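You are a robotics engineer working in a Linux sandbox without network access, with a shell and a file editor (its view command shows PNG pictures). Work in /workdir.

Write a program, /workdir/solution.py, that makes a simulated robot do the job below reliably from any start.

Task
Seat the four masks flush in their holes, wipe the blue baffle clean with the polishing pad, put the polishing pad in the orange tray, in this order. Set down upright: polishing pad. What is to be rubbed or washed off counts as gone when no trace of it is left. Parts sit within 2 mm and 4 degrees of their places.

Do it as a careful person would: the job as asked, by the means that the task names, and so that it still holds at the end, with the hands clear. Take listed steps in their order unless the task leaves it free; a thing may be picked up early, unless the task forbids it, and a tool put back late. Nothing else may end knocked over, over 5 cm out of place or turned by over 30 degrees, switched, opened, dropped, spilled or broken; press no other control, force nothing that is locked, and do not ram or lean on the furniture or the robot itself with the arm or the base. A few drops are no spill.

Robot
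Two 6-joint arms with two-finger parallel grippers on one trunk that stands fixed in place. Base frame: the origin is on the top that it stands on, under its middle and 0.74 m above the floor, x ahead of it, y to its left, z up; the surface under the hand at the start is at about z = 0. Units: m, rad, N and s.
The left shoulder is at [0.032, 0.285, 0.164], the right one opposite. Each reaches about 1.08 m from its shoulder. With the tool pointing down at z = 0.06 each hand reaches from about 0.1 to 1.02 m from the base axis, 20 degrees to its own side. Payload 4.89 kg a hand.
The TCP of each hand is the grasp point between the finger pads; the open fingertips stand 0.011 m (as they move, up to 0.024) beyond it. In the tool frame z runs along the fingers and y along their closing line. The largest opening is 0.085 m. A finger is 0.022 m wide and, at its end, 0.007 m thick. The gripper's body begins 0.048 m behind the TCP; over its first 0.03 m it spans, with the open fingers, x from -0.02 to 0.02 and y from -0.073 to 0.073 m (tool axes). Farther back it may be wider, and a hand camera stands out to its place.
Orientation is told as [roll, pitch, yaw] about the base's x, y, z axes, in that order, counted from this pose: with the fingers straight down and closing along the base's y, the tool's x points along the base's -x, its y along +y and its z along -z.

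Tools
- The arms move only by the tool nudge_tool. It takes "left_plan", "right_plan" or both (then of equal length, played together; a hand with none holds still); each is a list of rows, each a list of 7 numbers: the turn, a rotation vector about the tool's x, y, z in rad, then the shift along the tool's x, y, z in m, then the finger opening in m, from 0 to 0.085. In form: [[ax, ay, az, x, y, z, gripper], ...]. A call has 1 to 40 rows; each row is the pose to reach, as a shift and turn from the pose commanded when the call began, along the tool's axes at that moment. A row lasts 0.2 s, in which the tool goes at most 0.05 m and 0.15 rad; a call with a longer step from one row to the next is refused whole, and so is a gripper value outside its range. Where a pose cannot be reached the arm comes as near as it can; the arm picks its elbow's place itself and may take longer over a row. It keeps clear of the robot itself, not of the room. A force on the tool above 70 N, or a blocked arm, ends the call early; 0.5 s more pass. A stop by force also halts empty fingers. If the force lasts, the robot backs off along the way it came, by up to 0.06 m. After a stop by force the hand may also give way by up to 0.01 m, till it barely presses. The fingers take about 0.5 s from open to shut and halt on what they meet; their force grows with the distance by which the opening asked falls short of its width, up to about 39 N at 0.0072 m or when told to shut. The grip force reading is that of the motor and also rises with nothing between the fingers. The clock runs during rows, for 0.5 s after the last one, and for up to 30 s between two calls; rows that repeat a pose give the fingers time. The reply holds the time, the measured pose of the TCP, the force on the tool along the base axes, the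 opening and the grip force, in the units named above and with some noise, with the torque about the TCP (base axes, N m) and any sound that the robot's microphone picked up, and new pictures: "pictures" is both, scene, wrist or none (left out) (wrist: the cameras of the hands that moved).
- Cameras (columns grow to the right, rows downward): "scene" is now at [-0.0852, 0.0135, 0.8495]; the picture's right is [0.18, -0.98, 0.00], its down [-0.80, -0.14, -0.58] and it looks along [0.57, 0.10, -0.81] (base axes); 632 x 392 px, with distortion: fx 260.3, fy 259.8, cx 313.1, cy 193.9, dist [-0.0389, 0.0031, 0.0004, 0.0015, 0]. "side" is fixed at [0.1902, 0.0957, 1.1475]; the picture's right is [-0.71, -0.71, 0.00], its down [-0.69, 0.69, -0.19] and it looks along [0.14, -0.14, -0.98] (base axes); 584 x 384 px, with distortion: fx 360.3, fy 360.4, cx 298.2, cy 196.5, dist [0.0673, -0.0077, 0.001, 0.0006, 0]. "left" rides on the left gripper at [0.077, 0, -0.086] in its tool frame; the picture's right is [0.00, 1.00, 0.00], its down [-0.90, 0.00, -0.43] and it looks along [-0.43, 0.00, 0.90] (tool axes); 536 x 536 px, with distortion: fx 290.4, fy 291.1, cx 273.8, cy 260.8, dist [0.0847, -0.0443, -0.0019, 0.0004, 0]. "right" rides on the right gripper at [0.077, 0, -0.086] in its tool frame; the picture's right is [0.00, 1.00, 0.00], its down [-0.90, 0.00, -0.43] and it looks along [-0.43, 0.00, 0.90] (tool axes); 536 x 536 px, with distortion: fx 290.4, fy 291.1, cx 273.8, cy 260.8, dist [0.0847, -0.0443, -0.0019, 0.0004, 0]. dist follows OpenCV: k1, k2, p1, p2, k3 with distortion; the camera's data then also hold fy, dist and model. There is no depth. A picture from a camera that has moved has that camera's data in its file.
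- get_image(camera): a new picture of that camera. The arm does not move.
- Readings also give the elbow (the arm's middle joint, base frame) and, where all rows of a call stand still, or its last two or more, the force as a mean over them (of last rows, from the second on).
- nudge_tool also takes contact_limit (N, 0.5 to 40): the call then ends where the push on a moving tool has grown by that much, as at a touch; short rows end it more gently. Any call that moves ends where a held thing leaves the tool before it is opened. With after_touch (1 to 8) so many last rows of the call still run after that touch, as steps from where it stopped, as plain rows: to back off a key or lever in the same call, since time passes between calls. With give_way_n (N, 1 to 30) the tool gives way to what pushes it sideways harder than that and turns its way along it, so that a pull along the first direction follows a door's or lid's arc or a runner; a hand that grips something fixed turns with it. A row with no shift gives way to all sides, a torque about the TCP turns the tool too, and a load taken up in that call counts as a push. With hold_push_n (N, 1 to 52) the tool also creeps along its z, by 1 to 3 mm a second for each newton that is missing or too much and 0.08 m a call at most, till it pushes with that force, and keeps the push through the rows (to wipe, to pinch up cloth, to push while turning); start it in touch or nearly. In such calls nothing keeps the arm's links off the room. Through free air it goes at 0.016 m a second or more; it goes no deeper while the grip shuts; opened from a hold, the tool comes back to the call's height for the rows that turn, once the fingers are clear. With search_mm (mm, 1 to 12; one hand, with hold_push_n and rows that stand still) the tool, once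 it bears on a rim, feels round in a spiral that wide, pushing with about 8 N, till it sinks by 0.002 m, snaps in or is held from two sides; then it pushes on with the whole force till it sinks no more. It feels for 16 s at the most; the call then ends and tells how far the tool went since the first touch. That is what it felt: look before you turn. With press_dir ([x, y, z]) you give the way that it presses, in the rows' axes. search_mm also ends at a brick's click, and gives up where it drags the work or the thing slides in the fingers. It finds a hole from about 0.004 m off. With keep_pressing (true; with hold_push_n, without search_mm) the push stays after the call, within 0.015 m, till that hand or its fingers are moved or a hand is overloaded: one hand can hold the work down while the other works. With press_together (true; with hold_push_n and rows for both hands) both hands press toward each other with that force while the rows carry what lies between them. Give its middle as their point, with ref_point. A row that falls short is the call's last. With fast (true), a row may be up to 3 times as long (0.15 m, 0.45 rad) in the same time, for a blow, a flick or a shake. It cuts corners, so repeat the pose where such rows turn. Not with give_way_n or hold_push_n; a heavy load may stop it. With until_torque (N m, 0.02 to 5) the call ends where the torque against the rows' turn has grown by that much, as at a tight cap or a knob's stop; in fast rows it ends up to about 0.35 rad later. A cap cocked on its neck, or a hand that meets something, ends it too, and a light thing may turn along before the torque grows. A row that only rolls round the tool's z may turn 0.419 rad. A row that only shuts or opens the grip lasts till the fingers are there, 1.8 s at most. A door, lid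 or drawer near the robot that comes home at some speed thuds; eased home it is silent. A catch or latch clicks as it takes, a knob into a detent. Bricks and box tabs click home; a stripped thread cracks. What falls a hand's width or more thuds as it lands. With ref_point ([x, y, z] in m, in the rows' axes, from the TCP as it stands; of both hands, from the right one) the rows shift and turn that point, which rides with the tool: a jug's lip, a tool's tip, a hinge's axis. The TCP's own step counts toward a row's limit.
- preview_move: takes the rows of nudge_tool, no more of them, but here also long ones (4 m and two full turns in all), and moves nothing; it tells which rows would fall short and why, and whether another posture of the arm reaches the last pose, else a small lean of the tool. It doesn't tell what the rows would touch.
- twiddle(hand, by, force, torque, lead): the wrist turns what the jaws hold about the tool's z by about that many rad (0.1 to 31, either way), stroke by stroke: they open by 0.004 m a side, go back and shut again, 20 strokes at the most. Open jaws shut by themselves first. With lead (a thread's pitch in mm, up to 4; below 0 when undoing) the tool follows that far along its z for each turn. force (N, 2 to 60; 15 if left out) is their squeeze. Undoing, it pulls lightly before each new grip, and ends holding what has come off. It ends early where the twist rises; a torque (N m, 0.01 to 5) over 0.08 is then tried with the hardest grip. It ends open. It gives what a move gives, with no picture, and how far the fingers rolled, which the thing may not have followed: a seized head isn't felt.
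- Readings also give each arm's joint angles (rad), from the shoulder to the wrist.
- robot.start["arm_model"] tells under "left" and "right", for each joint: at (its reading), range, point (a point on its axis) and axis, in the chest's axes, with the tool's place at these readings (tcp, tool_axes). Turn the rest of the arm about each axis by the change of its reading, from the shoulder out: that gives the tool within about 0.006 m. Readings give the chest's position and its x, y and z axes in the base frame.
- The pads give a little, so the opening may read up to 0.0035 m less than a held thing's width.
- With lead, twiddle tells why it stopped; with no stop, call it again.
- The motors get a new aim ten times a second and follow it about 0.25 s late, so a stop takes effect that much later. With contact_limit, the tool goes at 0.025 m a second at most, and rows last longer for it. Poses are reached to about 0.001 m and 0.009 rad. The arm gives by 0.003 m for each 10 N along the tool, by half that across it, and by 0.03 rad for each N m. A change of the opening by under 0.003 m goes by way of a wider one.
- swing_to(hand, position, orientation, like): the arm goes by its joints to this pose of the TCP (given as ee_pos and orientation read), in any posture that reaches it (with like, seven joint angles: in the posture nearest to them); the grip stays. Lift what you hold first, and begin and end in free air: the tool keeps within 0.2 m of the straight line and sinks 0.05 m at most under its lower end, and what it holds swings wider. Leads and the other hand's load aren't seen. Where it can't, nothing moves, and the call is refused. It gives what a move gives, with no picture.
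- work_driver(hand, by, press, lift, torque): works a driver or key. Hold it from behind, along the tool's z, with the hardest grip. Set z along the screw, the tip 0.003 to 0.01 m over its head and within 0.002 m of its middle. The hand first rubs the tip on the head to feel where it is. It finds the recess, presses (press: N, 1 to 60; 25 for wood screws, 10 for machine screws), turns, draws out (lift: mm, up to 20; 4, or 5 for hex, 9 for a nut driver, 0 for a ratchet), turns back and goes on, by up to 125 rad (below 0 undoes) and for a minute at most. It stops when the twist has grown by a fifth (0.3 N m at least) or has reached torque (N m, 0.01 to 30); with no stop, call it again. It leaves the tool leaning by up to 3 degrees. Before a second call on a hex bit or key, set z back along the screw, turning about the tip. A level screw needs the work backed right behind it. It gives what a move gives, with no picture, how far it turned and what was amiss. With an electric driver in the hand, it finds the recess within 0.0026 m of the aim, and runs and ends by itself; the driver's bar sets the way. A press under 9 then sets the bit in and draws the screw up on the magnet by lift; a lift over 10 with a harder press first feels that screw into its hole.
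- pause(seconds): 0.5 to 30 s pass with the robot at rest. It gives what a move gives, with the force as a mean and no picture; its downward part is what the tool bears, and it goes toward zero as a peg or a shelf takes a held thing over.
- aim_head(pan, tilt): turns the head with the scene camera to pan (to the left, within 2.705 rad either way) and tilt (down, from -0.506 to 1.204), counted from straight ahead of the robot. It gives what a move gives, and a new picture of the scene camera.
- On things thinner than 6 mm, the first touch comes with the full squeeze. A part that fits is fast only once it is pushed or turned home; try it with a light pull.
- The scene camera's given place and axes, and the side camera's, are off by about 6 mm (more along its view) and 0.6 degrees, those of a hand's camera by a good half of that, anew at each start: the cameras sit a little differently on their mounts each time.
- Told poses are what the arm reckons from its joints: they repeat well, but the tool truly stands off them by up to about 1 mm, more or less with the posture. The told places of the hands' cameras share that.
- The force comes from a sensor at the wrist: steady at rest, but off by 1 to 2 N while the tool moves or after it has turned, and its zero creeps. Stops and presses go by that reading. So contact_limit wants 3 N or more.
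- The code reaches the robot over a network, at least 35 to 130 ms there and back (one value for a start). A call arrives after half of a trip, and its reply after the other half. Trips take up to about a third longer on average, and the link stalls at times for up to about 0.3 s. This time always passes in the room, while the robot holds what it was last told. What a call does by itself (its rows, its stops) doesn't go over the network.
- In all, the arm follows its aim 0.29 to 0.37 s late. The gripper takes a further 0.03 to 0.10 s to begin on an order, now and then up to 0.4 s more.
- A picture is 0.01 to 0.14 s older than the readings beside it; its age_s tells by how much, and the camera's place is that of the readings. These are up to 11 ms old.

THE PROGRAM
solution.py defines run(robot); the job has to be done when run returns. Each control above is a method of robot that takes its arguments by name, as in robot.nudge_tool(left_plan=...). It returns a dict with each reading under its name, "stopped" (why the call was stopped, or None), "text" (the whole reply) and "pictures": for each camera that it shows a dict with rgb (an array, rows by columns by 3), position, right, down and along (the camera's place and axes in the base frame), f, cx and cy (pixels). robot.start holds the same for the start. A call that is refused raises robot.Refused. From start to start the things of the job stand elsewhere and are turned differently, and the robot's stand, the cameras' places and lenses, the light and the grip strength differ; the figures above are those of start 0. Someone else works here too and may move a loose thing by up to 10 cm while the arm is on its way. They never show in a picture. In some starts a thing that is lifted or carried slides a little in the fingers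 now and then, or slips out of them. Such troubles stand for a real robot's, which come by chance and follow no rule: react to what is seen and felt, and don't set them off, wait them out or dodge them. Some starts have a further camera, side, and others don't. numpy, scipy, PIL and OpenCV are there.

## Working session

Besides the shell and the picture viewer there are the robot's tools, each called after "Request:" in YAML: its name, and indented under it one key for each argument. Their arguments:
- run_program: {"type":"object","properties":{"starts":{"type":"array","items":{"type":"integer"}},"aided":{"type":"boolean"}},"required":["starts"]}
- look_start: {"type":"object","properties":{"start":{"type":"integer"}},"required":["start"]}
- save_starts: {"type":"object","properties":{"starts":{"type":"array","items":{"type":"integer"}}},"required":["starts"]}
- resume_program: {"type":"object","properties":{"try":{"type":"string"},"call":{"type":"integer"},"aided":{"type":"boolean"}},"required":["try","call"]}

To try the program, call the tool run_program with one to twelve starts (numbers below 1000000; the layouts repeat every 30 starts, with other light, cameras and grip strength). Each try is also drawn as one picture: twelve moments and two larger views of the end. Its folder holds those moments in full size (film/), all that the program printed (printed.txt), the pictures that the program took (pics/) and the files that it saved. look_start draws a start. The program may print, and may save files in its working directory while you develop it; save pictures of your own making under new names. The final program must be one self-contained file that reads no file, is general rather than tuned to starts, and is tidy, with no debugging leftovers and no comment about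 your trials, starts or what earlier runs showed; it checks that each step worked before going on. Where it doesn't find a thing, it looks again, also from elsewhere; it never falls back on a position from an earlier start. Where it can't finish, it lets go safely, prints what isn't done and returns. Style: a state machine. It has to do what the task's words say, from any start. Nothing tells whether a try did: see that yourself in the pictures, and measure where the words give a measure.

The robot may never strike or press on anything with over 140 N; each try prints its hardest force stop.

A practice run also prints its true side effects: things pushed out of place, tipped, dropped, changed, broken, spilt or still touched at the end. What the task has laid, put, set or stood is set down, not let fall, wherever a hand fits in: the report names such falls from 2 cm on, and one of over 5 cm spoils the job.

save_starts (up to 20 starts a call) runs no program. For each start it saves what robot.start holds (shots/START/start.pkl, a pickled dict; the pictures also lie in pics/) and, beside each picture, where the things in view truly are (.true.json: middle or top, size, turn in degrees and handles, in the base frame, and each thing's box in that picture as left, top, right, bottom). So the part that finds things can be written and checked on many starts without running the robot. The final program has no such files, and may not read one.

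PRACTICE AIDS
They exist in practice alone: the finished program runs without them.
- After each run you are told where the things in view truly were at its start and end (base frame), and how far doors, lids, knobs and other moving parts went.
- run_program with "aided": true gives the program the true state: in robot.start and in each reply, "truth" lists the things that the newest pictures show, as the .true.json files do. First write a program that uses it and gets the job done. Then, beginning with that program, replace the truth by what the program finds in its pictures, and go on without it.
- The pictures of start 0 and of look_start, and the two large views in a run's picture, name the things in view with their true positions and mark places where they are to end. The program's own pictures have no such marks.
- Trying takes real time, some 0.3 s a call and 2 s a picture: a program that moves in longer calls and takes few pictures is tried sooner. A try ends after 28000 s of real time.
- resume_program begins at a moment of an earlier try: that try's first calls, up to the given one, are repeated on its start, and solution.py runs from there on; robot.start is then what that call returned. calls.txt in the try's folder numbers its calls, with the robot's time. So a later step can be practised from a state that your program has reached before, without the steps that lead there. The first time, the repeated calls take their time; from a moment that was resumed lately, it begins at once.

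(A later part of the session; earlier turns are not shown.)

```bash
cd /workdir && cat src/d_job.py
```

```text
# ---------------------------------------------------------------- the job

class State(Enum):
    READY = auto()
    FIND_BAFFLE = auto()
    CALIBRATE = auto()
    CHOOSE = auto()
    LOCATE = auto()
    APPROACH = auto()
    GRIP = auto()
    CARRY = auto()
    ALIGN = auto()
    SEAT = auto()
    CHECK_SEAT = auto()
    WIPE = auto()
    CHECK_WIPE = auto()
    STOW = auto()
    CHECK_STOW = auto()
    CHECK_ALL = auto()
    RECOVER = auto()
    GIVE_UP = auto()
    DONE = auto()


MOST_VISITS = 10                           # of one state within one step of the job
LYING = np.array([0.01, 0.01, 0.004, 0.3, 0.1, 0.1])
HELD = np.array([0.01, 0.01, 0.005, 0.3, 0.15, 0.15])
LOOKOUTS = [(0.24, 0.30), (0.42, 0.33), (0.26, 0.06), (0.2, 0.17), (0.32, 0.46), (0.5, 0.42)]


class Job:
    """The state machine. Each state is the method of its name and returns the next one."""

    def __init__(self, robot):
        self.link = Link(robot)
        self.arms = [Arm(self.link, "right"), Arm(self.link, "left")]
        self.bench = Bench()
        self.holes = None
        self.filled = {}                   # hole's number -> the mask seen seated in it
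        self.hole = None                   # number of the hole that is being filled
        self.shape = None                  # what is being fetched
        self.target = None
        self.grasp = None
        self.place_yaw = 0.0
        self.bad_grasps = []
        self.dirt = None
        self.clean = False
        self.stowed = False
        self.visits = Counter()

    def run(self):
        state = State.READY
        while state is not State.DONE:
            self.visits[state, self.hole] += 1
            if self.visits[state, self.hole] > MOST_VISITS:
                state = State.GIVE_UP
            try:
                state = getattr(self, state.name.lower())()
            except (Trouble, self.link.robot.Refused) as trouble:
                print(f"{state.name.lower()}: {trouble}")
                state = State.DONE if state is State.GIVE_UP else State.RECOVER
        self.report()

    def report(self):
        undone = [f"a {shape.name} is not seated" for k, shape in enumerate(MASKS)
                  if k not in self.filled]
        undone += ["the baffle is not wiped clean"] * (not self.clean)
        undone += ["the pad is not upright in the tray"] * (not self.stowed)
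        print("Not done: " + "; ".join(undone) if undone else
              "Done: masks seated, baffle clean, pad upright in the tray.")

    # ---- getting about

    def use(self, arm):
        """Sends the other arm home, out of this one's way."""
        if arm is not self.arm:
            self.travel(self.arm.home)
            self.arm = arm

    def arm_near(self, point):
        return min(self.arms, key=lambda arm: apart(arm.base, point) - 0.15 * (arm is self.arm))

    def travel(self, *goals):
        corners = [self.arm.pose]
        for goal in goals:
            leg = self.bench.route(self.arm, corners[-1], goal, keep_lean=bool(self.arm.grip))
            if leg is None:
                raise Trouble(f"no free way for the {self.arm.name} arm")
            corners += leg[1:]
        self.arm.follow([*self.bench.path(self.arm, corners), corners[-1], corners[-1]])

    def look_at(self, point, distance, yaw=0.0, lean=GAZE):
        """Takes a picture of the point, from farther off or aslant if the arm needs the room."""
        outward = np.arctan2(*(np.asarray(point)[:2] - self.arm.base[:2])[::-1])
        stances = [(yaw, lean), (yaw, 0.0), (outward, 0.35), (outward, -0.2), (outward, 0.55)]
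        for farther, stance in itertools.product((0.0, 0.06, 0.12, 0.2), stances):
            pose = looking_at(point, distance + farther, *stance)
            gap, depth = self.bench.room(self.arm, pose)
            if gap > OWN_BODY_GAP + 0.012 and not depth and self.bench.route(
                    self.arm, self.arm.pose, pose):
                self.travel(pose)
                return self.arm.look()
        raise Trouble("no place to look from")

    # ---- keeping track of things

    def detect(self, view, shape):
        """Loose things of that shape in the view, on the bench or on the baffle."""
        found = []
        for floor in (0.0,) if shape is TRAY else (0.0, BAFFLE_TOP):
            height = view.origin[2] - floor
            grid = Grid(view.origin, min(1.1 * height, 0.4), floor + shape.thickness,
                        0.002 if height > 0.2 else 0.0012)
            like, seen = view.flatten(view.likeness(shape.colour), grid)
            for k, hole in enumerate(self.holes):
                if (k in self.filled) == (shape.colour == "wood"):
                    like = like * ~self.shadow(view, hole, grid)
            for thing in match(grid, like, seen, shape, count=3):
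                over = self.bench.on_baffle(thing.pose, 0.02 if floor else -0.02)
                if thing.score > 0.55 and over == bool(floor):
                    found.append(thing)
        kept = []
        for thing in sorted(found, key=lambda thing: -thing.score):
            if any(apart(thing.pose, other.pose) < shape.radius for other in kept):
                continue
            if shape is not TRAY:
                fit = refine(thing, [view], LYING)
                if fit.score < 0.5 or not has_knob(view, fit):
                    continue
                thing = Thing(shape, fit.pose, thing.score + fit.score)
            kept.append(thing)
        return kept

    @staticmethod
    def shadow(view, hole, grid):
        """The part of the grid that is in line with a hole."""
        image = np.zeros(view.free.shape, np.uint8)
        points, normals = sampled(hole.shape.outline, 32)
        pixels = view.project(placed(points + 0.002 * normals, hole.pose))
        cv2.fillConvexPoly(image, cv2.convexHull(np.clip(pixels, -9000, 9000).astype(np.int32)), 1)
        return view.flatten(image, grid)[0] > 0.5

    def note(self, view):
        """Brings the list of loose things up to date with a picture; returns those in it."""
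        fresh = []
        wanted = {MASKS[k] for k in range(len(MASKS)) if k not in self.filled} | {PAD, TRAY}
        for shape in (WOOFER, TWEETER, PORT, PAD, TRAY):
            if shape in wanted:
                fresh += self.detect(view, shape)

        def outdated(old):
            rim = placed(sampled(old.shape.outline, 16)[0], old.pose)
            return view.sees(rim).all() or any(
                new.shape is old.shape and apart(new.pose, old.pose) < 0.11 for new in fresh)

        self.bench.loose = fresh + [old for old in self.bench.loose if not outdated(old)]
        return fresh

    def known(self, shape):
        """The loose thing of that shape to deal with first: one that lies on the baffle, if any."""
        return max((thing for thing in self.bench.loose if thing.shape is shape), default=None,
                   key=lambda thing: (self.bench.on_baffle(thing.pose, shape.radius), thing.score))

    def search(self, shape):
        """Looks the bench over, with either hand, until a thing of that shape shows."""
        for arm in sorted(self.arms, key=lambda arm: arm is not self.arm):
            self.use(arm)
            for x, y in LOOKOUTS:
                self.note(self.look_at([x, arm.side * y, 0.0], 0.4))
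                if self.known(shape):
                    return

    def baffle_point(self, x, y):
        return np.r_[self.bench.baffle[:2] + turned([x, y], self.bench.baffle[2]), BAFFLE_TOP]

    def baffle_grid(self):
        return Grid(self.bench.baffle, BAFFLE_SIZE / 2 - 0.006, self.holes[0].pose[2], 0.001,
                    self.bench.baffle[2])

    # ---- states: getting ready

    def ready(self):
        for arm in self.arms:
            arm.move(np.r_[arm.pose[:2], max(arm.pose[2], SAFE_HEIGHT), arm.pose[3:]])
            arm.move(arm.home, step=0.04)
        return State.FIND_BAFFLE

    def find_baffle(self):
        self.use(self.arms[0])
        for spot in ((0.3, 0.0), (0.3, -0.2), (0.35, 0.12), (0.45, 0.0)):
            for _ in range(2):
                view = self.look_at([*spot, 0.0], 0.42)
                baffle, whole = find_baffle(view)
                self.holes = find_holes(view, baffle) if whole else None
                if self.holes:
                    self.bench.baffle = baffle
                    return State.CALIBRATE
                if baffle is None:
                    break
                spot = baffle[:2]
        raise Trouble("the baffle and its four holes are not to be seen")

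    def calibrate(self):
        """Calibrates one hand's camera, and has that hand look over its side of the bench."""
        arm = next(arm for arm in self.arms if arm.holes is None)
        self.use(arm)
        vary = 0.15 * (self.visits[State.CALIBRATE, None] - self.arms.index(arm) - 1)
        views = [self.look_at(self.baffle_point(0.0, arm.side * aside), distance,
                              -arm.side * (yaw + vary), lean)
                 for aside, distance, yaw, lean in (
                     (0.0, 0.33, 0.0, GAZE), (0.1, 0.2, -0.1, 0.4), (-0.1, 0.2, 0.2, 0.4),
                     (0.06, 0.24, 1.2, 0.6), (-0.02, 0.22, 2.2, GAZE))]
        holes = calibrate(views, self.holes)
        if holes[0].score < 0.75:
            arm.camera.mount = np.zeros(6)
            raise Trouble("the views of the holes do not agree")
        arm.holes = self.holes = holes
        baffle, whole = find_baffle(views[0])
        if whole and self.dirt is None:
            self.bench.baffle = baffle
        dirt = find_dirt(views, self.baffle_grid(), holes)[0]
        self.dirt = dirt if self.dirt is None else dirt & ndimage.binary_dilation(self.dirt, iterations=5)
        x, y = LOOKOUTS[0]
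        self.note(self.look_at([x, arm.side * y, 0.0], 0.4))
        return State.CHOOSE

    def choose(self):
        """Picks the next step of the job."""
        if self.holes is None:
            return State.READY
        if any(arm.holes is None for arm in self.arms):
            return State.CALIBRATE
        empty = [k for k in range(len(MASKS)) if k not in self.filled]
        if not empty:
            self.hole, self.shape = None, PAD
            return State.CHECK_ALL if self.clean and self.stowed else State.LOCATE
        if self.hole not in empty:
            self.shape = MASKS[empty[0]]
            mask = self.known(self.shape)
            source = mask.pose if mask else self.arm.base
            self.hole = max((k for k in empty if MASKS[k] is self.shape),
                            key=lambda k: apart(self.holes[k].pose, source))
        return State.LOCATE

    # ---- states: picking up

    def locate(self):
        if not self.known(self.shape):
            self.search(self.shape)
        thing = self.known(self.shape)
        if thing is None:
            raise Trouble(f"the {self.shape.name} is not to be seen")
        tray = self.known(TRAY) if self.shape is PAD else None
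        self.use(self.arm_near((tray or thing).pose))
        fresh = self.note(self.look_at(thing.pose, 0.28))
        self.target = min((new for new in fresh if new.shape is self.shape),
                          key=lambda new: apart(new.pose, thing.pose), default=None)
        if self.target is None:
            self.bench.loose = [old for old in self.bench.loose if old is not thing]
            return State.LOCATE
        return State.APPROACH

    @staticmethod
    def grasp_pose(thing, yaw, lean):
        """The fingers round the knob, their tips just clear of the plate."""
        normal = thing_axes(thing.pose)[:, 2]
        slope = np.abs(normal @ hand_axes([0, 0, 0, yaw, lean]))
        height = slope @ [FINGER_HALF, 0.025, TIP_AHEAD] + (0.011 if thing.shape is PAD else 0.0025)
        return np.r_[thing.pose[:3] + height * normal, yaw, lean]

    def approach_opening(self, thing, yaw):
        across = turned(thing.shape.knob, thing.pose[3] - yaw)[:, 1]
        return float(np.ptp(across)) + 0.02

    def strain(self, pose):
        """How unwelcome a pose is for want of room; infinite where the arm cannot take it."""
        gap, depth = self.bench.room(self.arm, pose)
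        if gap < OWN_BODY_GAP - 0.004:
            return np.inf
        return 40 * max(OWN_BODY_GAP + 0.016 - gap, 0) + 60 * depth

    def place_options(self, thing, grasp):
        """Cost and hand pose for each way of holding the thing, so gripped, over its place."""
        if thing.shape is PAD:
            spot = np.r_[self.bench.baffle[:2], BAFFLE_TOP + PAD.thickness]
            yaws = -self.arm.side * np.array([0.0, 0.8, 1.57])
        else:
            spot = self.arm.holes[self.hole].pose
            turn = wrapped(spot[3] - thing.pose[3], thing.shape.period)
            yaws = grasp[3] + turn + (thing.shape.period or 0.5) * np.arange(-2, 3)
        poses = [np.r_[spot[:3] + grasp[:3] - thing.pose[:3], yaw, grasp[4]] for yaw in yaws]
        return sorted(((self.strain(pose) + 0.15 * abs(pose[3] - grasp[3]), pose) for pose in poses),
                      key=lambda option: option[0])

    def grasp_options(self, thing):
        """Cost, grasp and pose over the place for the ways of taking a thing, best first."""
        if thing.shape.has_bar:
            turns = [(thing.pose[3] + k * np.pi / 2 + skew, 0.5 * (k % 2) + 4 * abs(skew))
                     for k in range(-5, 5) for skew in (0, -0.13, 0.13, -0.26, 0.26, -0.45, 0.45)]
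        else:
            turns = [(yaw, 0.0) for yaw in np.radians(np.arange(-195, 196, 15))]
        liked_lean = {PAD: 0.0, WOOFER: 0.26}.get(thing.shape, 0.44)
        blocks = self.bench.blocks(without=thing)
        options = []
        for (yaw, cost), lean in itertools.product(turns, np.radians(
                [-30, -20, 0, 15, 25, 32, 38, 44, 50])):
            if abs(yaw) > 3.8:
                continue
            grasp = self.grasp_pose(thing, yaw, lean)
            cost += self.strain(grasp)
            if cost == np.inf:
                continue
            cost += self.strain(shifted(drawn_back(grasp, 0.03), 0.01 * UP))
            room = self.bench.hand_headroom(self.arm, grasp, self.approach_opening(thing, yaw), blocks, 0.004)
            cost += 400 * max(0.003 - room, 0) + 1.5 * abs(lean - liked_lean) + 1.5 * (lean < 0)
            cost += 0.15 * abs(yaw + 0.4 * self.arm.side)
            cost += 2 * sum(apart(bad, grasp) < 0.02 and np.abs(bad[3:] - grasp[3:]).max() < 0.2
                            for bad in self.bad_grasps)
            options += [(cost + extra, grasp, place)
                        for extra, place in self.place_options(thing, grasp)[:2] if cost + extra < np.inf]
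        return sorted(options, key=lambda option: option[0])

    def approach(self):
        """Brings the open hand up to the thing and sees that it still lies there."""
        arm, thing = self.arm, self.target
        for _, grasp, place in self.grasp_options(thing)[:60]:
            hover = shifted(drawn_back(grasp, 0.05), 0.015 * UP)
            corners = self.bench.route(arm, arm.pose, hover)
            if (corners and self.bench.route(arm, drawn_back(grasp, 0.02), shifted(place, 0.02 * UP), True)
                    and arm.can_follow(stepped([*corners, grasp], 0.04))):
                break
        else:
            raise Trouble(f"the {thing.shape.name} is out of reach")
        self.travel(hover)
        near = [new for new in self.note(arm.look())
                if new.shape is thing.shape and apart(new.pose, thing.pose) < 0.008
                and abs(wrapped(new.pose[3] - thing.pose[3], thing.shape.period)) < 0.15]
        if not near:
            print(f"the {thing.shape.name} is not where it was seen; looking again")
            self.note(self.look_at(thing.pose, 0.36))
            return State.LOCATE
        self.target = near[0]
        turn = wrapped(self.target.pose[3] - thing.pose[3], thing.shape.period)
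        self.grasp = self.grasp_pose(self.target, grasp[3] + turn * thing.shape.has_bar, grasp[4])
        return State.GRIP

    def grip(self):
        arm, thing, grasp = self.arm, self.target, self.grasp
        self.bad_grasps.append(grasp)
        arm.opening = self.approach_opening(thing, grasp[3])
        arm.move(drawn_back(grasp, 0.045 if thing.shape is PAD else 0.035), step=0.008, rest=1)
        arm.move(grasp, step=0.005, contact_limit=8.0)
        if np.linalg.norm((arm.pose - grasp)[:3]) > 0.005:
            raise Trouble(f"the fingers did not get round the {thing.shape.name}")
        arm.set_fingers(0.0)
        sizes = np.ptp(thing.shape.knob, axis=0)
        if not sizes.min() - 0.004 < arm.reading("width") < sizes.max() + 0.004:
            raise Trouble(f"the fingers did not shut on the {thing.shape.name}")
        self.bad_grasps.pop()
        arm.take(thing)
        self.bench.loose.remove(thing)
        self.stowed = self.stowed and thing.shape is not PAD
        arm.move(shifted(drawn_back(arm.pose, 0.002), 0.012 * UP), step=0.005, rest=2)
        return self.holding()

    def holding(self):
        """The state that goes on with what the hand holds."""
        if self.shape is not PAD:
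            return State.CARRY
        return State.STOW if self.clean else State.WIPE

    # ---- states: seating a mask

    def measure_load(self):
        """Sees how the held mask sits in the fingers."""
        arm = self.arm
        view, guess = arm.look(), arm.load()
        shape = guess.shape
        fit = refine(guess, [view], HELD)
        if fit.score < 0.85:
            grid = Grid(guess.pose, shape.radius + 0.035, guess.pose[2], 0.001)
            yaws = guess.pose[3] + np.arange(-0.6, 0.61, 0.06) if shape.period else None
            rough = match(grid, *view.flatten(view.likeness(shape.colour), grid), shape, yaws, 0.25)[0]
            fit = max(fit, refine(rough, [view], HELD, (14, 10, 6, 4, 2.5)), key=lambda one: one.score)
        if fit.score < 0.6:
            raise Trouble(f"the {shape.name} is not clearly seen in the fingers")
        arm.take(fit)
        view.hide(placed(at_height(1.1 * shape.outline, 0.0), fit.pose))
        return view

    def hand_for(self, spot, near_yaw):
        """The hand pose that holds the load level at the spot (x, y, z, yaw)."""
        shape, offset, turn = self.arm.grip
        pose = np.array([0, 0, 0, near_yaw, np.arctan2(turn[0, 2], -turn[2, 2])])
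        if shape.period:
            pose[3] += wrapped(spot[3] - self.arm.load(pose).pose[3], shape.period)
        return shifted(pose, spot[:3] - hand_axes(pose) @ offset)

    def over_hole(self, height):
        """The hand pose with the mask's underside that high over the baffle."""
        hole = self.arm.holes[self.hole]
        return self.hand_for(shifted(hole.pose, (height + hole.shape.thickness) * UP), self.place_yaw)

    def carry(self):
        """Takes the mask low over the baffle's plain strip to its hole."""
        arm = self.arm
        self.note(self.measure_load())
        for cost, place in self.place_options(arm.load(), arm.pose):
            self.place_yaw = place[3]
            goal = self.over_hole(0.012)
            strip = shifted(goal, [*turned([-0.085, 0.0], self.bench.baffle[2]), 0.0])
            for goals in ([strip, goal], [goal])[apart(arm.pose, goal) < 0.085:]:
                if cost < np.inf and all(self.strain(b) < np.inf and self.bench.route(arm, a, b, True)
                                         for a, b in zip([arm.pose, *goals], goals)):
                    self.travel(*goals)
                    return State.ALIGN
        raise Trouble(f"the {self.shape.name} cannot be brought to its hole in this grip")

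    def align(self):
        """Centres the mask just over its hole, by what the camera sees of it."""
        arm = self.arm
        for _ in range(6):
            self.measure_load()
            goal = self.over_hole(0.003)
            off = goal - arm.pose
            if np.hypot(*off[:2]) < 0.0006 and abs(off[2]) < 0.002 and np.abs(off[3:]).max() < 0.02:
                break
            if self.strain(goal) == np.inf:
                raise Trouble(f"the {self.shape.name} has turned too far in the fingers")
            if arm.move(goal, step=0.005, rest=2, contact_limit=2 * TOUCH):
                raise Trouble(f"the {self.shape.name} met something over its hole")
        return State.SEAT

    def seat(self):
        """Lowers the mask until it bears, pushes it home and lets go."""
        arm = self.arm
        top = arm.holes[self.hole].pose[2]
        over, home = self.over_hole(0.002), self.over_hole(-0.009)
        arm.follow([over, *stepped([over, home], 0.001)], contact_limit=TOUCH)
        if arm.load().pose[2] - top > 0.0018:
            print(f"the {self.shape.name} bears on the rim; feeling for the hole")
            arm.press([arm.pose] * 3, SEAT_PUSH, search_mm=3)
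        else:
            arm.press([arm.pose] * 6, SEAT_PUSH)
        proud = arm.load().pose[2] - top
        if proud > 0.002 and self.visits[State.SEAT, self.hole] % 3:
            arm.move(shifted(arm.pose, 0.018 * UP), step=0.004, rest=2)
            return State.ALIGN
        self.let_go()
        return State.CHECK_SEAT

    def let_go(self):
        """Opens the fingers and draws the hand clear."""
        arm = self.arm
        arm.set_fingers(min(float(arm.reading("width")) + 0.016, WIDE_OPEN))
        arm.move(shifted(drawn_back(arm.pose, 0.035), 0.02 * UP), step=0.012)
        arm.opening = WIDE_OPEN

    def seated_mask(self, number, views):
        """The mask in that hole if it sits flush and true there, else None."""
        hole = self.arm.holes[number]
        mask = refine(hole, views, LYING, (4, 3, 2.5))
        off = mask.pose - hole.pose
        flush = (mask.score > 0.6 and all(has_knob(view, mask) for view in views)
                 and np.hypot(*off[:2]) < 0.0025 and abs(off[2]) < 0.0015
                 and mask.tilt * mask.shape.radius < 0.0018
                 and abs(wrapped(off[3], mask.shape.period)) < 0.06)
        return mask if flush else None

    def views_of_hole(self, number):
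        yaw = np.clip(-self.arm.side * self.arm.pose[3], 0.0, 2.2) * -self.arm.side
        return [self.look_at(self.arm.holes[number].pose, 0.18, yaw, lean) for lean in (0.4, -0.1)]

    def check_seat(self):
        views = self.views_of_hole(self.hole)
        mask = self.seated_mask(self.hole, views)
        if mask:
            self.filled[self.hole] = mask
            self.bench.seated = list(self.filled.values())
        else:
            print(f"the {self.shape.name} does not sit flush; taking it up again")
            self.note(views[-1])
        return State.CHOOSE

    # ---- states: wiping

    def strokes(self):
        """Overlapping lanes along the baffle that cover the dirt and keep off the knobs."""
        grid = self.baffle_grid()
        limit = BAFFLE_SIZE / 2 - 0.018
        labels, count = ndimage.label(ndimage.binary_dilation(self.dirt, iterations=15))
        strokes = []
        for label in range(1, count + 1):
            spots = grid.local[self.dirt & (labels == label)]
            low, high = spots.min(axis=0), spots.max(axis=0)
            inset = np.array([min(0.01, (high - low)[0] / 2 - 0.004), -0.02])
            low, high = np.clip([low + inset, high - inset], -limit, limit)
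            lanes = np.linspace(low[0], high[0], int(np.ceil((high - low)[0] / 0.014)) + 1)
            ends = [low[1], high[1]][::int(-self.arm.side)]
            corners = [np.array([x, y, 0, 0, 0]) for x in lanes for y in (*ends, ends[0])]
            points = turned(stepped([corners[0], *corners], 0.012)[:, :2], self.bench.baffle[2])
            points += self.bench.baffle[:2]
            free = cdist(points, [hole.pose[:2] for hole in self.holes]).min(axis=1) > 0.047
            strokes += [points[part] for part in ndimage.find_objects(ndimage.label(free)[0])]
        return strokes

    def set_down(self, spot, floor):
        """Lowers the load on a floor of about that height until it bears."""
        arm = self.arm
        rest = np.r_[spot[:2], floor + arm.grip[0].thickness, arm.load().pose[3]]
        down = self.hand_for(rest, arm.pose[3])
        if not arm.move(shifted(down, -0.008 * UP), step=0.002, contact_limit=TOUCH):
            raise Trouble(f"the {self.shape.name} met nothing to stand on")

    def bring_pad(self, spot, height):
        """Carries the pad over the spot, with its underside at that height."""
        poses = [self.hand_for(np.r_[spot[:2], height + PAD.thickness], -self.arm.side * yaw)
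                 for yaw in (0.0, 0.4, 0.8, 1.2, 1.57, -0.4)]
        self.travel(min(poses, key=lambda pose: self.strain(pose) + 0.1 * abs(pose[3])))

    def wipe(self):
        arm = self.arm
        top = arm.holes[0].pose[2]
        for stroke in self.strokes():
            self.bring_pad(stroke[0], top + 0.014)
            self.set_down(stroke[0], top)
            arm.press([arm.pose] * 4, WIPE_PUSH)
            offset = arm.pose[:2] - stroke[0]
            for part in np.array_split(stroke, len(stroke) // 25 + 1):
                arm.press([np.r_[point + offset, arm.pose[2:]] for point in part], WIPE_PUSH)
            arm.move(shifted(arm.pose, 0.018 * UP), step=0.006)
        return State.CHECK_WIPE

    def look_past_pad(self):
        view, pad = self.arm.look(), self.arm.load()
        view.hide(placed(np.vstack([at_height(circle(0.035), z) for z in (-0.02, 0.01)]), pad.pose))
        view.hide(placed(np.vstack([at_height(circle(0.022), z) for z in (0.0, 0.05)]), pad.pose))
        return view

    def check_wipe(self):
        """Looks at the wiped lacquer from several places, the pad still in hand."""
        grid = self.baffle_grid()
        middle = grid.xy[self.dirt].mean(axis=0) if self.dirt.any() else self.bench.baffle[:2]
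        views = []
        for ahead, aside in ((0.05, -0.05), (0.085, 0.0), (0.05, 0.05)):
            self.bring_pad(middle + [ahead, aside * self.arm.side], BAFFLE_TOP + 0.04)
            views.append(self.look_past_pad())
        self.dirt = find_dirt(views, grid, self.arm.holes)[0]
        self.clean = not self.dirt.any()
        return self.holding()

    # ---- states: putting the pad away

    def stow(self):
        arm = self.arm
        tray = self.known(TRAY)
        spots = [(tray.pose[:2] + [0.03, 0.0], 0.04)] if tray else []
        spots += [((x + 0.06, arm.side * y), 0.2) for x, y in LOOKOUTS[:3]]
        for spot, height in spots:
            self.bring_pad(spot, height)
            trays = self.detect(self.look_past_pad(), TRAY)
            if trays:
                break
        else:
            raise Trouble("the orange tray is not to be seen")
        tray = trays[0]
        self.bench.loose = [tray] + [old for old in self.bench.loose if old.shape is not TRAY]
        self.bring_pad(tray.pose, TRAY.thickness + 0.014)
        self.set_down(tray.pose, TRAY_FLOOR)
        arm.press([arm.pose] * 4, WIPE_PUSH)
        self.let_go()
        self.target = tray
        return State.CHECK_STOW

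    def check_stow(self):
        views = [self.look_at(self.target.pose, 0.25, 0.0, lean) for lean in (-0.15, GAZE)]
        self.note(views[-1])
        pad, tray = self.known(PAD), self.known(TRAY) or self.target
        if pad:
            pad = refine(pad, views, LYING)
            inside = np.abs(turned(pad.pose[:2] - tray.pose[:2], -tray.pose[3])).max() < 0.025
            self.stowed = inside and pad.tilt < 0.15 and pad.pose[2] < TRAY_FLOOR + PAD.thickness + 0.006
        if not self.stowed:
            print("the pad does not stand in the tray; taking it up again")
        return State.CHOOSE

    def check_all(self):
        """With the hands empty: the masks are still in place, and no dirt is left anywhere."""
        middle = np.r_[self.bench.baffle[:2], BAFFLE_TOP]
        views = [self.look_at(middle + [ahead, aside * self.arm.side, 0], 0.29)
                 for ahead, aside in ((-0.03, -0.07), (0.03, 0.0), (-0.03, 0.07))]
        self.dirt = find_dirt(views, self.baffle_grid(), self.arm.holes)[0]
        self.clean = not self.dirt.any()
        for number in list(self.filled):
            seeing = [view for view in views if view.sees(self.holes[number].pose[None, :3] + 0.024 * UP)[0]]
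            if not (seeing and self.seated_mask(number, seeing)
                    or self.seated_mask(number, self.views_of_hole(number))):
                print(f"the {MASKS[number].name} has come out of its seat")
                del self.filled[number]
        self.bench.seated = list(self.filled.values())
        if not self.clean or len(self.filled) < len(MASKS):
            return State.CHOOSE
        self.travel(self.arm.home)
        return State.DONE

    # ---- states: after trouble

    def recover(self):
        """Gets the hand clear, and goes on from what it then holds or sees."""
        arm = self.arm
        last = arm.load() if arm.grip else None
        self.link.readings = self.link.robot.pause(seconds=0.8)
        if arm.grip and arm.reading("width") > 0.006:
            arm.move(shifted(arm.pose, 0.01 * UP), step=0.005, rest=2)
            return self.holding()
        arm.grip = None
        if arm.pose[2] < 0.15:
            self.let_go()
        arm.opening = WIDE_OPEN
        if last:
            self.note(self.look_at(np.r_[last.pose[:2], 0.0], 0.33))
        return State.CHOOSE

    def give_up(self):
        """Stands what is held on whatever is under it, and takes the hand away."""
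        arm = self.arm
        if arm.grip:
            arm.grip = None
            arm.move(shifted(arm.pose, -arm.pose[2] * UP), step=0.003, contact_limit=TOUCH)
        self.let_go()
        self.travel(arm.home)
        return State.DONE


def run(robot):
    Job(robot).run()
```

```bash
cd /workdir && cat src/z_debug.py && cat ed.py && cat rl.py && cat odd.py
```

```text
# ======== practice harness
import pickle as _pk, time as _tm, traceback as _tb
np.set_printoptions(precision=4, suppress=True, linewidth=220)
_META = []; _J = {}
def _truth(shape, pose):
    ts = [t for t in _J.get('truth') or [] if t['name'] == shape.name and 'centre' in t]
    if not ts: return ''
    t = min(ts, key=lambda t: apart(t['centre'], pose))
    return f" TRUE {t['centre']} yaw {t['yaw']+90} tilt {t['tilt']}"
def _fmt(t):
    p = t.pose
    return f"{t.shape.name[:5]} {(p[:3]*1000).round(1)} {np.degrees(p[3:]).round(1)} s{t.score:.2f}"
def _wrap(cls, name, after=None, before=None):
    f = getattr(cls, name) if isinstance(cls, type) else cls[name]
    def g(*a, **k):
        if before: before(*a, **k)
        r = f(*a, **k)
        if after: after(r, *a, **k)
        return r
    if isinstance(cls, type): setattr(cls, name, g)
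    else: cls[name] = g
def _st(name):
    def b(job):
        _J['state'] = name
        print(f"[{job.link.readings['t']:.0f}s cpu{_tm.process_time()-_J['t0']:.0f} c{_J['n']} v{len(_META)}] {name.upper()} {job.arm.name}")
    return b
for _s in State:
    if _s is not State.DONE: _wrap(Job, _s.name.lower(), before=_st(_s.name.lower()))
def _look(view, arm):
    job = _J['job']
    _META.append(dict(call=_J['n'], arm=arm.name, state=_J['state'], mount=arm.camera.mount.copy(), white=arm.camera.white.copy(),
        readings={k: v for k, v in arm.link.readings.items() if k not in ('pictures', 'text', 'truth')}, truth=_J.get('truth'),
        grip=(arm.grip[0].name,) + arm.grip[1:] if arm.grip else None, holes=[h.pose for h in arm.holes or job.holes or []], baffle=job.bench.baffle, filled=list(job.filled), hole=job.hole))
_wrap(Arm, 'look', _look)
_wrap(Job, 'note', lambda r, *a: print('   note', ' | '.join(_fmt(t) for t in r)))
_wrap(Job, 'approach', lambda r, j: r is State.GRIP and print('   grasp', j.grasp[:3], np.degrees(j.grasp[3:]).round(), 'room', np.round(j.bench.room(j.arm, j.grasp), 3), _truth(j.shape, j.grasp)))
def _refine(r, thing, views, slack, *a):
    if slack is HELD: print('   held', _fmt(r), 'd', ((r.pose - thing.pose)[:3] * 1000).round(1), np.degrees((r.pose - thing.pose)[3:]).round(1), _truth(r.shape, r.pose))
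    elif _J['state'].startswith('check') and (len(views) > 1 or a): print('   CHECK', _fmt(r), 'd', ((r.pose - thing.pose)[:3] * 1000).round(1), _truth(r.shape, r.pose))
_wrap(globals(), 'refine', _refine)
_wrap(globals(), 'calibrate', lambda r, v, h: print('   mount', (v[0].camera.mount * 1000).round(1), ' | '.join(_fmt(t) for t in r)))
_wrap(globals(), 'find_dirt', lambda r, v, g, h: print('   dirt', r[0].sum(), 'judged', r[1].sum(), *((g.xy[r[0]].min(0), g.xy[r[0]].max(0)) if r[0].any() else ())))
def _nudge(r, link, **k):
    opts = {a: b for a, b in k.items() if not a.endswith('plan') and a != 'press_dir'}
    arm = _J['job'].arm
    extra = [l for l in link.readings['text'].split('\n') if 'sound' in l or 'heard' in l or 'short' in l or 'search' in l]
    if opts or r or extra:
        print('   nudge', opts, 'F', arm.reading('force'), 'w', arm.reading('width'), _fmt(arm.load()) if arm.grip else arm.pose, (r or '')[:60 if 'as much as was asked' in (r or '') else 300], extra or '')
_wrap(Link, 'nudge', _nudge)
class _Spy:
    def __init__(s, r): s._r = r
    def __getattr__(s, n):
        f = getattr(s._r, n)
        if n in ('start', 'Refused'): return f
        def g(**k):
            _J['n'] += 1
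            r = f(**k)
            if n == 'get_image': _J['truth'] = r.get('truth')
            if n == 'preview_move' and 'fall short' in r['text']: print('   preview', r['text'][:150])
            return r
        return g
def run(robot):
    _J.update(t0=_tm.process_time(), n=0)
    _J['job'] = Job(_Spy(robot))
    try: _J['job'].run()
    except Exception: print(_tb.format_exc()); raise
    finally:
        _pk.dump(_META, open('meta.pkl', 'wb'))
        open('log.txt', 'w').write('\n'.join(_LOG) + '\n')
        _print(_LOG[-1][-300:])
_LOG = []; _print = print
def print(*a): _LOG.append(' '.join(str(x) for x in a))
def sub(path,*pairs):
    s=open(path).read()
    for a,b in zip(pairs[::2],pairs[1::2]):
        if isinstance(a,tuple):
            i=s.index(a[0]); j=s.index(a[1],i+1) if a[1] else len(s); s=s[:i]+b+s[j:]
        else:
            assert s.count(a)==1,(s.count(a),a); s=s.replace(a,b)
    open(path,'w').write(s)
from core import *
import pickle,json,glob,os,time,sys
from mont import mont
np.set_printoptions(precision=4,suppress=True,linewidth=220)
SH={s.name:s for s in (WOOFER,TWEETER,PORT,PAD,TRAY)}
class R:
    start=pickle.load(open('/workdir/shots/0/start.pkl','rb'))
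    def get_image(s,camera): return {'pictures':{camera:s.cur}}
def fmt(t): return f"{t.shape.name[:5]} {(t.pose[:3]*1000).round(1)} {np.degrees(t.pose[3:]).round(1)} s{t.score:.2f}"
class Run:
    def __init__(s,d):
        if not os.path.isdir(d): d=glob.glob('/workdir/runs/'+d)[0]
        s.d=d; s.meta=pickle.load(open(d+'/meta.pkl','rb')); s.job=Job(R())
        s.files=[f for f in sorted(glob.glob(d+'/pics/*.png'),key=lambda f:int(os.path.basename(f).split('_')[0])) if not os.path.basename(f).startswith('000')]
        s.files=s.files[-len(s.meta):]
    def idx(s,state,arm=None): return [i for i,m in enumerate(s.meta) if m['state']==state and arm in (None,m['arm'])]
    def view(s,i):
        m=s.meta[i]; job=s.job; p=json.load(open(s.files[i][:-3]+'json')); p['rgb']=cv2.imread(s.files[i])[...,::-1]
        arm=job.arm=[a for a in job.arms if a.name==m['arm']][0]
        arm.camera.mount=m['mount'].copy(); arm.camera.white=m['white']; job.link.readings=m['readings']; job.link.robot.cur=p
        arm.yaw=m['readings'][arm.name+'_orientation'][2]
        arm.grip=(SH[m['grip'][0]],)+m['grip'][1:] if m['grip'] else None
        arm.holes=job.holes=[Thing(sh,h) for sh,h in zip(MASKS,m['holes'])] or None
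        job.bench.baffle=m['baffle']; job.hole=m['hole']; job.filled={k:job.holes[k] for k in m['filled']}
        v=arm.look(); v.raw=p['rgb']; return v
    def truth(s,i): return [t for t in s.meta[i]['truth'] or [] if 'centre' in t]
def img(v): return np.ascontiguousarray(cv2.convertScaleAbs(v.rgb[...,::-1],alpha=200))
def draw(im,v,t,col=(0,255,0),k=1):
    for kind,p,n,w in (contours(t.shape,t.pose,v.origin) if t.shape.knob is not None else [(0,sampled(t.shape.outline,60)[0],0,0)]):
        for q in v.project(placed(p,t.pose)):
            if np.abs(q).max()<2000: cv2.circle(im,(int(round((q[0]+.5)*k-.5)),int(round((q[1]+.5)*k-.5))),0 if k<2 else 1,col,-1)
    return im
def crop(v,p,k=3,h=65,things=(),free=False):
    im=cv2.resize(cv2.convertScaleAbs(v.rgb[...,::-1],alpha=190),None,fx=k,fy=k,interpolation=cv2.INTER_CUBIC)
    for t,c in zip(things,[(0,255,0),(0,0,255),(255,0,255)]): draw(im,v,t,c,k=k)
    if free: cv2.drawContours(im,cv2.findContours(cv2.resize(v.free,None,fx=k,fy=k,interpolation=0),cv2.RETR_LIST,cv2.CHAIN_APPROX_NONE)[0],-1,(255,255,0),1)
    u=(np.clip(v.project(np.array(p[:3])),0,535)*k).astype(int); im=cv2.copyMakeBorder(im,h*k,h*k,h*k,h*k,0)
    return im[u[1]:u[1]+2*h*k,u[0]:u[0]+2*h*k].copy()
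def true_thing(r,i,shape,near):
    ts=[t for t in r.truth(i) if t['name']==shape.name]
    if not ts: return None
    t=min(ts,key=lambda t:apart(t['centre'],near)); c=t['centre']
    th=Thing(shape,np.r_[c[:2],c[2]-{PORT:0.0078,PAD:0.0136}.get(shape,0.0085),np.radians(t['yaw']+90),0,0]); th.true_tilt=t['tilt']; return th
def label(im,s): cv2.putText(im,s,(4,14),0,0.45,(0,0,0),3); cv2.putText(im,s,(4,14),0,0.45,(255,255,255),1); return im
def crop_edges(v,t,k=4,h=60,reach=2.5,at=None):
    im=cv2.resize(cv2.convertScaleAbs(v.rgb[...,::-1],alpha=190),None,fx=k,fy=k,interpolation=cv2.INTER_CUBIC); draw(im,v,t,k=k)
    for kind,p,n,w in contours(t.shape,t.pose,v.origin):
        seen,f,wh,ac=v.edges(kind,placed(p,t.pose),n@thing_axes(t.pose).T,reach)
        for q in wh[f]: cv2.circle(im,(int(round((q[0]+.5)*k-.5)),int(round((q[1]+.5)*k-.5))),1,(0,0,255),-1)
    u=(np.clip(v.project(t.pose[:3]),0,535)*k).astype(int); im=cv2.copyMakeBorder(im,h*k,h*k,h*k,h*k,0)
    return im[u[1]:u[1]+2*h*k,u[0]:u[0]+2*h*k].copy()
FLAT=np.array([.01,.01,.0003,.3,.002,.002])
import sys,re,glob
import numpy as np
def nums(s): return np.array([float(x) for x in s.split()])
for pat in sys.argv[1:]:
  for f in sorted(glob.glob(f'runs/{pat}*/log.txt') if '_start' not in pat else glob.glob(f'runs/{pat}/log.txt'),key=lambda f:int(re.search(r'start(\d+)',f)[1])):
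    print('==',f.split('/')[1]); st=''
    for l in open(f):
        l=l.rstrip(); odd=False
        if l.startswith('['): st=re.sub(r' cpu\d+','',l); continue
        if not l.startswith('   '): odd=not l.startswith('Done')
        elif l.startswith('   nudge'): odd=bool(re.search(r'short|sound|heard|limit at|gave up|left the|slid',l)); l=re.sub(r' F \[.*?\]','',l)
        elif l.startswith('   preview'): odd=True
        elif l.startswith('   held'):
            m=re.search(r's(\d\.\d+) d \[(.*?)\] \[(.*?)\]',l); odd=float(m[1])<0.8 or np.abs(nums(m[2])).max()>2.5 or np.abs(nums(m[3])).max()>4.5
        elif l.startswith('   CHECK'):
            m=re.search(r'\] \[(.*?)\] s(\d\.\d+) d \[(.*?)\]',l); d=nums(m[3]); t=np.hypot(*nums(m[1])[1:])
            odd=(float(m[2])<0.6 or t>6) if 'polis' in l else (float(m[2])<0.8 or np.hypot(*d[:2])>1.8 or abs(d[2])>1.0 or t>(1.2 if 'woofe' in l else 2))
        elif l.startswith('   dirt'): odd=('CHECK' in st and not l.startswith('   dirt 0'))
        else: odd=l.startswith('    ') 
        if odd: print(st,re.sub(r' +',' ',l).replace('; the commanded pose is now the measured one','')[:250])
```

```bash
cd /workdir && cat t3.py && ls runs | head -50 && cat seatlog.py moves.py && nproc
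```

```text
from rl import *
STEADY=np.array([.002,.0006,.0002,.1,.003,.003]); SLID=np.array([.005,.0006,.004,.2,.005,.12])
def held(view,guess,yaw):
    steady=refine(guess,[view],STEADY,heading=yaw)
    fits=[refine(Thing(guess.shape,shifted(guess.pose,-d*UP)),[view],SLID,(10,6,4,2.5),yaw) for d in (0,.006,.012)]
    return steady,max(fits,key=lambda f:f.score)
ims=[]
for d in sorted(glob.glob('runs/009*'))[:8]:
    r=Run(d)
    for st in ('check_wipe','stow'):
            i=r.idx(st)[0]
            v=r.view(i); a=r.job.arm; t=true_thing(r,i,PAD,a.pose); yaw=a.pose[3]; out=[]
            for dz,dp in ((0,0),(.005,0),(0,.12),(.01,-.1)):
                g=Thing(t.shape,t.pose+np.r_[turned([-.024*dp,0],yaw),dz,0,turned([0,dp],yaw)]); s,f=held(v,g,yaw); e=f.pose-t.pose
                out.append(f"{s.score:.2f}/{f.score:.2f} e{np.hypot(*e[:2])*1e3:4.1f} {e[2]*1e3:5.1f} {np.degrees(f.tilt):4.1f}")
                if not dz and not dp: ims.append(crop_edges(v,s,k=2,h=100))
            print(d[14:].ljust(3),t.true_tilt,st[:4],' | '.join(out))
mont(ims[:4],'v/a.png',4,1)
003_start0
004_start0
005_start1
005_start12
005_start16
005_start2
005_start23
005_start4
005_start7
005_start9
006_start7
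007_start0
008_start0
008_start1
008_start2
008_start3
009_start10
009_start11
009_start12
009_start23
009_start26
009_start29
009_start4
009_start5
009_start6
009_start7
009_start8
009_start9
import sys,re,glob
for f in sorted(glob.glob(f'runs/{sys.argv[1]}*/log.txt')):
    L=open(f).read().split('\n'); tops={}
    for i,l in enumerate(L):
        if l.startswith('   mount'): tops['left' if tops else 'right']=float(re.search(r'woofe \[(.*?)\]',l)[1].split()[2])
        m=re.match(r'\[.*\] SEAT (\w+)',l)
        if m:
            j=i+1; out=[]
            while not L[j].startswith('['):
                z=re.search(r'w [\d.]+ (\w+) +\[(.*?)\]',L[j])
                if z:
                    p=[float(x) for x in z[2].split()]; out.append(('S' if 'search' in L[j] else 'P' if 'hold' in L[j] else 'T')+f"({p[0]:.1f},{p[1]:.1f},{p[2]-tops[m[1]]:.1f})"); name=z[1]
                j+=1
            tr=re.search(r'TRUE (.*)',L[i-1])
            if len(sys.argv)>2 or any(o[0]=='S' for o in out): print(f.split('/')[1][4:],name,tr[1] if tr else '',*out)
import pickle,glob,sys,numpy as np
for d in sorted(sum((glob.glob(f'runs/{p}*') for p in sys.argv[1:]),[])):
    M=pickle.load(open(d+'/meta.pkl','rb')); s=int(d.split('start')[1])%30
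    from truth import things
    T=things(s); T=list(T.values()) if isinstance(T,dict) else T
    seen=set()
    for i,m in enumerate(M):
        for t in m['truth'] or []:
            if 'centre' not in t or t['name'] in('leaflet','pen pot') or t['foot_top_z'][0]>0.002: continue
            c=[u for u in T if u['name']==t['name'] and 'centre' in u]
            if not c: continue
            u=min(c,key=lambda u:np.hypot(*np.subtract(u['centre'],t['centre'])[:2])); dd=np.hypot(*np.subtract(u['centre'],t['centre'])[:2])
            if dd>0.006 and t['name'] not in seen: seen.add(t['name']); print(d[5:],i,m['state'],t['name'],u['centre'][:2],'->',t['centre'][:2],round(dd,3),'yaw',t['yaw']-u['yaw'])
2
```

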